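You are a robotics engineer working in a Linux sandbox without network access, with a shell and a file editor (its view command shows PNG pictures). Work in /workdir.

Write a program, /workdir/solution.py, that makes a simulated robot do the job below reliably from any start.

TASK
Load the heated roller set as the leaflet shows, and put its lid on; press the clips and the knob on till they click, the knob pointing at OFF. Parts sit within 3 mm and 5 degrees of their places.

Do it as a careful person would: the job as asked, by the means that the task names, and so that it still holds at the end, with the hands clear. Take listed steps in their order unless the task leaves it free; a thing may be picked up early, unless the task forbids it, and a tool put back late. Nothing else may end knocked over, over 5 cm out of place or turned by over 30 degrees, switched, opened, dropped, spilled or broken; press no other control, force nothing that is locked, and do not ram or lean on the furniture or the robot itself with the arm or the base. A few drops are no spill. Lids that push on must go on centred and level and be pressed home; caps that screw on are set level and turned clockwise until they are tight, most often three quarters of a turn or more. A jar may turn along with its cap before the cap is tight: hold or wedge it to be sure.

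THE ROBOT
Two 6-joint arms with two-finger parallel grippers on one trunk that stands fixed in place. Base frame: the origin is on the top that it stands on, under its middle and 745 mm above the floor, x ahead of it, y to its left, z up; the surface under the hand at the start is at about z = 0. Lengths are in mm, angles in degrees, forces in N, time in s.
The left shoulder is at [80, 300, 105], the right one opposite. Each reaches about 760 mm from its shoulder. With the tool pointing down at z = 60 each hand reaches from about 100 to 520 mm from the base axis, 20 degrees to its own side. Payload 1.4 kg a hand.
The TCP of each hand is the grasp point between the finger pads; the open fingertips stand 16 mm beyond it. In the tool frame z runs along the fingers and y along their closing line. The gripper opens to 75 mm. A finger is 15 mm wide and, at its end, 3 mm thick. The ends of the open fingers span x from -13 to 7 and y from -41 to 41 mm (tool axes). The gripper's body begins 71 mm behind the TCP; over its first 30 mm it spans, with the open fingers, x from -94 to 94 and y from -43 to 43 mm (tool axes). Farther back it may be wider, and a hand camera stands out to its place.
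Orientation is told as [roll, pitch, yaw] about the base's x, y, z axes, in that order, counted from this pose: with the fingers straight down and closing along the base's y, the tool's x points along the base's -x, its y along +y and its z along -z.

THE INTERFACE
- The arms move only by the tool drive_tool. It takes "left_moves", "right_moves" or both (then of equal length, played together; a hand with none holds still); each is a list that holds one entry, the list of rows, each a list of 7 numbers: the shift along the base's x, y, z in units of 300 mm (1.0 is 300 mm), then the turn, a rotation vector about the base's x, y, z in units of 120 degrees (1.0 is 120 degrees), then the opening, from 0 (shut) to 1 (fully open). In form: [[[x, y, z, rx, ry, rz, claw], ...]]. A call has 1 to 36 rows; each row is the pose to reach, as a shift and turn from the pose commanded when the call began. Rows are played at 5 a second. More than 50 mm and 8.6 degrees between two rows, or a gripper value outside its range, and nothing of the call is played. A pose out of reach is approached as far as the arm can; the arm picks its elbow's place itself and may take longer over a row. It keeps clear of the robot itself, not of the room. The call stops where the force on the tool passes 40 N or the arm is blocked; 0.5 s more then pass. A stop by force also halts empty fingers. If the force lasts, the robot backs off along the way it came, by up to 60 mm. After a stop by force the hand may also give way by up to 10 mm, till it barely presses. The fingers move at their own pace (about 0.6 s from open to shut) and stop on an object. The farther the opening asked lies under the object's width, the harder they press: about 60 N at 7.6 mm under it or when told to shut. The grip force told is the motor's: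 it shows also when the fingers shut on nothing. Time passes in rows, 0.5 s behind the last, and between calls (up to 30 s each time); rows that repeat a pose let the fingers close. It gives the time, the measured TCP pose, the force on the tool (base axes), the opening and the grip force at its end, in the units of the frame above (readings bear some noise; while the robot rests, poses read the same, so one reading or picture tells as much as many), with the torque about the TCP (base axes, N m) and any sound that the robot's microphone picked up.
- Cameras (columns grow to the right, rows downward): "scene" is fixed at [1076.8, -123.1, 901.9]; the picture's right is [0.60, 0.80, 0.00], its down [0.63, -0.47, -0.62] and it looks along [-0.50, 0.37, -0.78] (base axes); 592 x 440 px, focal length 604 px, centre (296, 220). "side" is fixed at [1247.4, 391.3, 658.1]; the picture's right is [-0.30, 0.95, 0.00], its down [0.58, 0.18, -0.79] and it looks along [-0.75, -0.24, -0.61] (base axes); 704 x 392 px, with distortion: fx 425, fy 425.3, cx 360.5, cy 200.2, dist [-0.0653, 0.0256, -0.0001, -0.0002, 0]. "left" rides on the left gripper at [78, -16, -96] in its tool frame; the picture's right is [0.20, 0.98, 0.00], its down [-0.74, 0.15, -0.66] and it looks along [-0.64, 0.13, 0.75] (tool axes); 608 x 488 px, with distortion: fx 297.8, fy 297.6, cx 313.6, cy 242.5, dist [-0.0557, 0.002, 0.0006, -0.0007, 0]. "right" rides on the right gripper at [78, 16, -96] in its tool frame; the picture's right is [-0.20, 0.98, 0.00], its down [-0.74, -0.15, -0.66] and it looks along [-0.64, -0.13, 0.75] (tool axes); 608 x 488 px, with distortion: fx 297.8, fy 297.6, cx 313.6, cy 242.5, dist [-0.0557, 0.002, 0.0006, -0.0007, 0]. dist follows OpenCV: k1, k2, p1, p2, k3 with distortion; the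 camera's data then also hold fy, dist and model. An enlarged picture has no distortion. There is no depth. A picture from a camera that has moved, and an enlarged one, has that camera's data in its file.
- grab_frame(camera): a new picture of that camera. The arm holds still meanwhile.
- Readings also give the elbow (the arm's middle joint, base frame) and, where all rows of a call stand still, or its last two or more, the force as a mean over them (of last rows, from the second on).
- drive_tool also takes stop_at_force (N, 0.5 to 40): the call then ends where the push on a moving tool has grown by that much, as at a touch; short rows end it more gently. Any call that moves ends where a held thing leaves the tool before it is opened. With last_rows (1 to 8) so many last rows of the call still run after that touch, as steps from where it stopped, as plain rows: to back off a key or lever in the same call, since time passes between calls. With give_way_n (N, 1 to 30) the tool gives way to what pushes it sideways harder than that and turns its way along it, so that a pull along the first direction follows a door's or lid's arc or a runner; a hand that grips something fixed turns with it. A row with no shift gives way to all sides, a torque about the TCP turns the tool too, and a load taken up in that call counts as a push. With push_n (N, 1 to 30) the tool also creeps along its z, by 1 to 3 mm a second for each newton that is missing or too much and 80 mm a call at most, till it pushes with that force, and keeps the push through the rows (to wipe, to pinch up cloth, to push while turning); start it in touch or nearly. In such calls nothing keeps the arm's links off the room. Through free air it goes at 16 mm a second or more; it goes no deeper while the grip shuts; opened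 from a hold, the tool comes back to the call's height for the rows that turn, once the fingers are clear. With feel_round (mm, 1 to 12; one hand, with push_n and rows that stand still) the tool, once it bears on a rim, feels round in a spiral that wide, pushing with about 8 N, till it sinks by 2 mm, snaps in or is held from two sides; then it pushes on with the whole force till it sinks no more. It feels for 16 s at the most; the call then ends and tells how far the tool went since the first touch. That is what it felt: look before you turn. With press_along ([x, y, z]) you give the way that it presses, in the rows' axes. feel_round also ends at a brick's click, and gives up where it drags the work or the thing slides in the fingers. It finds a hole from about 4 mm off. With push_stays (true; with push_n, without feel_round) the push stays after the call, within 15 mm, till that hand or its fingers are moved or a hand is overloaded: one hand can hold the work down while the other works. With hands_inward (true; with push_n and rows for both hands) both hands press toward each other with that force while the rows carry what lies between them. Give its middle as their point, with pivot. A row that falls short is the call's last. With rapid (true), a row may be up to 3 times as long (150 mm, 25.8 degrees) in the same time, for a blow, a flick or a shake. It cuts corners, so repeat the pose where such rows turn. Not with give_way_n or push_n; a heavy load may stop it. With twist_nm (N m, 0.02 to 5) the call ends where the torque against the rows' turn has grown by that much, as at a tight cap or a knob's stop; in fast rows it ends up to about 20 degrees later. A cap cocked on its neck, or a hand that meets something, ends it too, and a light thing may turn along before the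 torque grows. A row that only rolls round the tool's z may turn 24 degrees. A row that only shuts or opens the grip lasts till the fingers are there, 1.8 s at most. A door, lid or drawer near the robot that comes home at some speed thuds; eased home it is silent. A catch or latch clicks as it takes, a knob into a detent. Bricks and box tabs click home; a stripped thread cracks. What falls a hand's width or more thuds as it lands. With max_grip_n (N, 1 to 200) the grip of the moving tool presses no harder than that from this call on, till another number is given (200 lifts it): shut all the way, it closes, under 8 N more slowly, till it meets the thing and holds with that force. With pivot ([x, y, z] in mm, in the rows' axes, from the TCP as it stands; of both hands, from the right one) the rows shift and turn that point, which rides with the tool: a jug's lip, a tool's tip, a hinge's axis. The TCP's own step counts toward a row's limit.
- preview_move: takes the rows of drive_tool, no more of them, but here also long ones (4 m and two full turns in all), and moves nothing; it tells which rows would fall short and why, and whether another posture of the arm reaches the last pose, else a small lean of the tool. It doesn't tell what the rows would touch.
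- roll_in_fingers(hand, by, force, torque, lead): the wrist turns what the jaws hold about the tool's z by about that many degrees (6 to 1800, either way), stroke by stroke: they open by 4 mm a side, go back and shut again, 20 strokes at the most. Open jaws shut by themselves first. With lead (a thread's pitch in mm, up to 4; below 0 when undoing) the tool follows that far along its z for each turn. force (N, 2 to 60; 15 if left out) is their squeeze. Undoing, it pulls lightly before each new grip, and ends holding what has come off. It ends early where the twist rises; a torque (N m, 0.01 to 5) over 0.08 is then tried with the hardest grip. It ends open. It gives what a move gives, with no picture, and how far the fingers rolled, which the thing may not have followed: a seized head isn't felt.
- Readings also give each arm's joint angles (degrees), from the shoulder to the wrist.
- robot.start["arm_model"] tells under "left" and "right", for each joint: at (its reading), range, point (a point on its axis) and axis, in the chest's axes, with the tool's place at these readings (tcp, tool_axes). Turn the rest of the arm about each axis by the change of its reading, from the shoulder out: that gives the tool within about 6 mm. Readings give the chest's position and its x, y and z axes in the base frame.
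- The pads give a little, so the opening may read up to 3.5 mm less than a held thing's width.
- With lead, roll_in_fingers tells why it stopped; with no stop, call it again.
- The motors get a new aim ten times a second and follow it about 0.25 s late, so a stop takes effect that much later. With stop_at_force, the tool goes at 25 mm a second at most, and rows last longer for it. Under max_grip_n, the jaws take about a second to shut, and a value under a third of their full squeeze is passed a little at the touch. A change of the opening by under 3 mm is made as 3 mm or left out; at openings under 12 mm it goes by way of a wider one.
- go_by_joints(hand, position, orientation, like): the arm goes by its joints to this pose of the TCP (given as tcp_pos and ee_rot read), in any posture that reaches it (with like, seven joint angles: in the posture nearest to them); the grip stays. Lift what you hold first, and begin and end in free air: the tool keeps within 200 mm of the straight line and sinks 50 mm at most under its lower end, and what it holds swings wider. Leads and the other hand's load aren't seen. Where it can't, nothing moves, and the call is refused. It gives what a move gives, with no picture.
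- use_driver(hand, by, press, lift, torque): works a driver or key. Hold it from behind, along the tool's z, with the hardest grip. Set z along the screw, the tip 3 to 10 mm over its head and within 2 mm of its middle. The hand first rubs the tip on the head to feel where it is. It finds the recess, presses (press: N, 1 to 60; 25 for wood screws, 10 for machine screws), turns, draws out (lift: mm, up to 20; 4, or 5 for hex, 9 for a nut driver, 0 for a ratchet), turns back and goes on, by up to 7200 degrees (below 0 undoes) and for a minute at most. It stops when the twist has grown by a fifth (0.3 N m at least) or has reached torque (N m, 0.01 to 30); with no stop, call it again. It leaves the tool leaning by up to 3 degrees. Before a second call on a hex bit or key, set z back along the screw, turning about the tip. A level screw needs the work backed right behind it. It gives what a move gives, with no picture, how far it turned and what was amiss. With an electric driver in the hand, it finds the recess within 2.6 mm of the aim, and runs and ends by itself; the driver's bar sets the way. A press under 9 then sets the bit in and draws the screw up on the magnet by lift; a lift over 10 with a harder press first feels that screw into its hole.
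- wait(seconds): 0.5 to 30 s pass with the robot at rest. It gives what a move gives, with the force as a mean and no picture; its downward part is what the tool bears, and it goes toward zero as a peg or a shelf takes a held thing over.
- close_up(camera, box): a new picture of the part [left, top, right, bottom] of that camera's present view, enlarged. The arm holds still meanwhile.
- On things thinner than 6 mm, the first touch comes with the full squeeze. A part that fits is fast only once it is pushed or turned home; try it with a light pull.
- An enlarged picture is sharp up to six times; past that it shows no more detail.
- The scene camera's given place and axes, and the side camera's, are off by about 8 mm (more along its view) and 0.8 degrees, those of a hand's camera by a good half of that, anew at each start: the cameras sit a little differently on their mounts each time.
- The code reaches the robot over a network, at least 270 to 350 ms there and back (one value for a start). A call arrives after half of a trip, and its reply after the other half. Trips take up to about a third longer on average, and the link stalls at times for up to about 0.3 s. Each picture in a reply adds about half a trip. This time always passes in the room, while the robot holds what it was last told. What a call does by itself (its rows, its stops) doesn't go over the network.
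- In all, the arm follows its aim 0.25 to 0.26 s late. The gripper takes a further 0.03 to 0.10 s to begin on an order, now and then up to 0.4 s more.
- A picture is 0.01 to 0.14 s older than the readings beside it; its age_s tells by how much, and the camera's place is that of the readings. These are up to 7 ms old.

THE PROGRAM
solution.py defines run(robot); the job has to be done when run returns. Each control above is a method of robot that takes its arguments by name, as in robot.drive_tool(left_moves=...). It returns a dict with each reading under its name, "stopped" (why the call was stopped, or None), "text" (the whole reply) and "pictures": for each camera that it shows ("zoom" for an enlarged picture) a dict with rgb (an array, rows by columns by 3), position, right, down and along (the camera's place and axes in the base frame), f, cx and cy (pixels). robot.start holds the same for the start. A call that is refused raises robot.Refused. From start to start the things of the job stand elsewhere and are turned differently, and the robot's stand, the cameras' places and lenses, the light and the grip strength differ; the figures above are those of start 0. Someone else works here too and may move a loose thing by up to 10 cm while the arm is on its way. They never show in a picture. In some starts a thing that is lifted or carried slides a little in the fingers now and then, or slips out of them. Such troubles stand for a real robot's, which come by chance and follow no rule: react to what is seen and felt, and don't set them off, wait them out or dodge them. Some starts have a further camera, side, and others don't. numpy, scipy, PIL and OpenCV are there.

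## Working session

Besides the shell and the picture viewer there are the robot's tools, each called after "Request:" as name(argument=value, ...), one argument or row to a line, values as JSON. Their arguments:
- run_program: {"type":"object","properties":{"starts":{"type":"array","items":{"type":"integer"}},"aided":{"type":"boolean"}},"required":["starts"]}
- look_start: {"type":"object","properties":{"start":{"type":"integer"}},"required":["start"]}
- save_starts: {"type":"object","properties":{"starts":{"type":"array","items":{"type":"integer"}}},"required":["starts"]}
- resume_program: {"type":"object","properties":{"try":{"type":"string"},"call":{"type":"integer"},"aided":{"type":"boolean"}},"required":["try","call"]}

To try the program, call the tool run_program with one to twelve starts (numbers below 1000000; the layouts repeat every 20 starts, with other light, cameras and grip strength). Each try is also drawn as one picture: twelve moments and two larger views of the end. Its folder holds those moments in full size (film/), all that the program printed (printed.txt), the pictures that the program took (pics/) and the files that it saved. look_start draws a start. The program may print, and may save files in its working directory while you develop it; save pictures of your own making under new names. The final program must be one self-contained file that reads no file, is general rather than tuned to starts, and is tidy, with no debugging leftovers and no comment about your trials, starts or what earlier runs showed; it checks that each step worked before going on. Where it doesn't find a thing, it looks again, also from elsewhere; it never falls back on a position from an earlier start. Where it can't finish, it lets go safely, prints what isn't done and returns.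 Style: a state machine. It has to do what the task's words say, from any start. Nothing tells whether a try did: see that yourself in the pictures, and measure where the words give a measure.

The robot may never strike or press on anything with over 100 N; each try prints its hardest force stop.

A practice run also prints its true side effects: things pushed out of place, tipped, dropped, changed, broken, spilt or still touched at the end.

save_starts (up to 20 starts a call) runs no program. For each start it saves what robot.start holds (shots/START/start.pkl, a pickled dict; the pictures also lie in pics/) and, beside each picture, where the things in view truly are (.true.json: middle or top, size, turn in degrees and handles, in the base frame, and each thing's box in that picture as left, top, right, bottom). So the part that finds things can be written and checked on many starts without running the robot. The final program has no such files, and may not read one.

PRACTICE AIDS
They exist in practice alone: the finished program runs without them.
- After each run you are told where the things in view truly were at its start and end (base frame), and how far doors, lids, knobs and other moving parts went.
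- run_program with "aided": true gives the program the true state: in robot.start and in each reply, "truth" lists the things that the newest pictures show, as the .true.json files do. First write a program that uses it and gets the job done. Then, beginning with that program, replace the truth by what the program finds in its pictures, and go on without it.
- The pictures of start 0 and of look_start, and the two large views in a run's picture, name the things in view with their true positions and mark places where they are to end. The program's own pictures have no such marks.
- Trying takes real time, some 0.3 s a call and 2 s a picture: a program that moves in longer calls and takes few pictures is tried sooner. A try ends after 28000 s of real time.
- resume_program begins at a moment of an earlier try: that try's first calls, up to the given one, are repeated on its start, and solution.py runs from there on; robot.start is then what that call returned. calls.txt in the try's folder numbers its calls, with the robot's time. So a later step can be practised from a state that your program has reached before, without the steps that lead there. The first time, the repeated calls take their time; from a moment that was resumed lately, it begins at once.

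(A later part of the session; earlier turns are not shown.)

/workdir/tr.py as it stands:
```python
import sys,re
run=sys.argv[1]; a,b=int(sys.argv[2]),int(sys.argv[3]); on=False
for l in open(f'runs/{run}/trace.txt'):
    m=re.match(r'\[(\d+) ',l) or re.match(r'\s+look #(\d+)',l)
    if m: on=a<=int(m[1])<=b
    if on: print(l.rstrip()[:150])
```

```bash
cd /workdir && for s in 28 29 30 31 35 36 37 39; do echo -n "$s: "; awk '/^inserted/ {last=$0} /\] (release|align)/ { if (last!="") {pend=last; last=""} } /^seated (clip|knob)/ { if (pend!="") printf "%s %s | ", $2, substr(pend,9); pend="" }' runs/025_start$s/trace.txt; echo; done; python3 tr.py 025_start30 360 425 | grep -v "look #" | head -70
```

```text
28: clip  [1.7 0.4 8.6] 6.0 | 
29: clip  [ 1.  -0.4 10.1] 8.0 | clip  [ 0.9 -0.9  5.1] 6.0 | clip  [ 0.6 -0.3 10.2] 6.0 | clip  [ 1.4 -0.9  9.1] 6.0 | knob  [-0.5  1.1  4.1] 1.0 | 
30: clip  [-2.1 -0.7 15.3] 10.0 | clip  [-1.3 -0.4 13.8] 12.0 | clip  [0.8 0.9 1.9] 6.0 | clip  [0.8 1.4 3.8] 8.0 | 
31: clip  [ 2.1  0.5 10.1] 6.0 | clip  [0.9 0.5 9.8] 6.0 | clip  [ 3.1  0.7 13.9] 6.0 | clip  [ 3.6 -2.9 13.7] 6.0 | knob  [ 0.3 -0.9  4.9] 1.0 | 
35: clip  [1.7 0.9 7.5] 6.0 | clip  [ 1.  -0.9  9.3] 6.0 | clip  [ 1.7 -0.6  9.2] 6.0 | clip  [ 2.3  0.4 10.4] 6.0 | knob  [-0.7  0.1  7.2] 1.0 | 
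36: clip  [ 1.1 -0.7  8.3] 6.0 | clip  [ 1.7 -1.4 10.5] 6.0 | 
37: clip  [ 1.9 -0.8  8.1] 6.0 | clip  [0.8 1.1 4.4] 6.0 | clip  [0.7 1.1 3.8] 6.0 | clip  [0.4 0.3 4.7] 6.0 | knob  [-0.1  1.6  1.6] 1.0 | 
39: clip  [ 0.6 -0.7  5.9] 8.0 | clip  [0.  0.4 5.8] 8.0 | clip  [0.8 0.6 8.8] 8.0 | clip  [-0.1 -0.3 10.1] 6.0 | knob  [ 0.1 -0.2  1. ] 1.0 | 
    fit small roller [518.2 167.1 102.8] 1.00 0.42 moved [-0.  -0.4  0. ]
    fit small roller [518.2 167.6 102.8] 0.48 0.46 moved [0. 0. 0.]
[366 735s] insert
inserted [-0.2 -0.5 -0. ] 4.0
[368 740s] release
[370 744s] verify
    fit small roller [508.7 168.3  51.9] 0.83 0.72 moved [-3.6  0.8  0.7]
seated small roller 0.83 0.72 [-3.6  0.8  0.7] [0.3 1.7 0. ]
[371 744s] choose
[371 744s] approach
[375 752s] grasp
[380 762s] carry
    fit clip [424.1  43.2  93.1] 1.00 0.52 moved [ 1.3  0.6 -0.5]
    fit clip [423.1  43.   95.1] 1.00 0.50 moved [0.4 0.3 1.4]
[383 767s] align
    fit clip [435.7  48.1  76.5] 1.00 0.52 moved [-0.  -0.   0.4]
    fit clip [435.1  48.   77.8] 1.00 0.52 moved [-0.6 -0.1  1.7]
[391 781s] insert
inserted [-2.1 -0.7 15.3] 10.0
[393 785s] release
[395 789s] press
    fit clip [434.9  43.5  51.2] 0.50 1.07 moved [0. 0. 0.]
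seated clip 0.5 1.07 [0. 0. 0.] [0. 0. 0.]
clip: it is not on its seat
[398 791s] recover
[400 796s] search
[416 844s] choose
[416 844s] approach
[420 854s] grasp
[425 864s] carry
```

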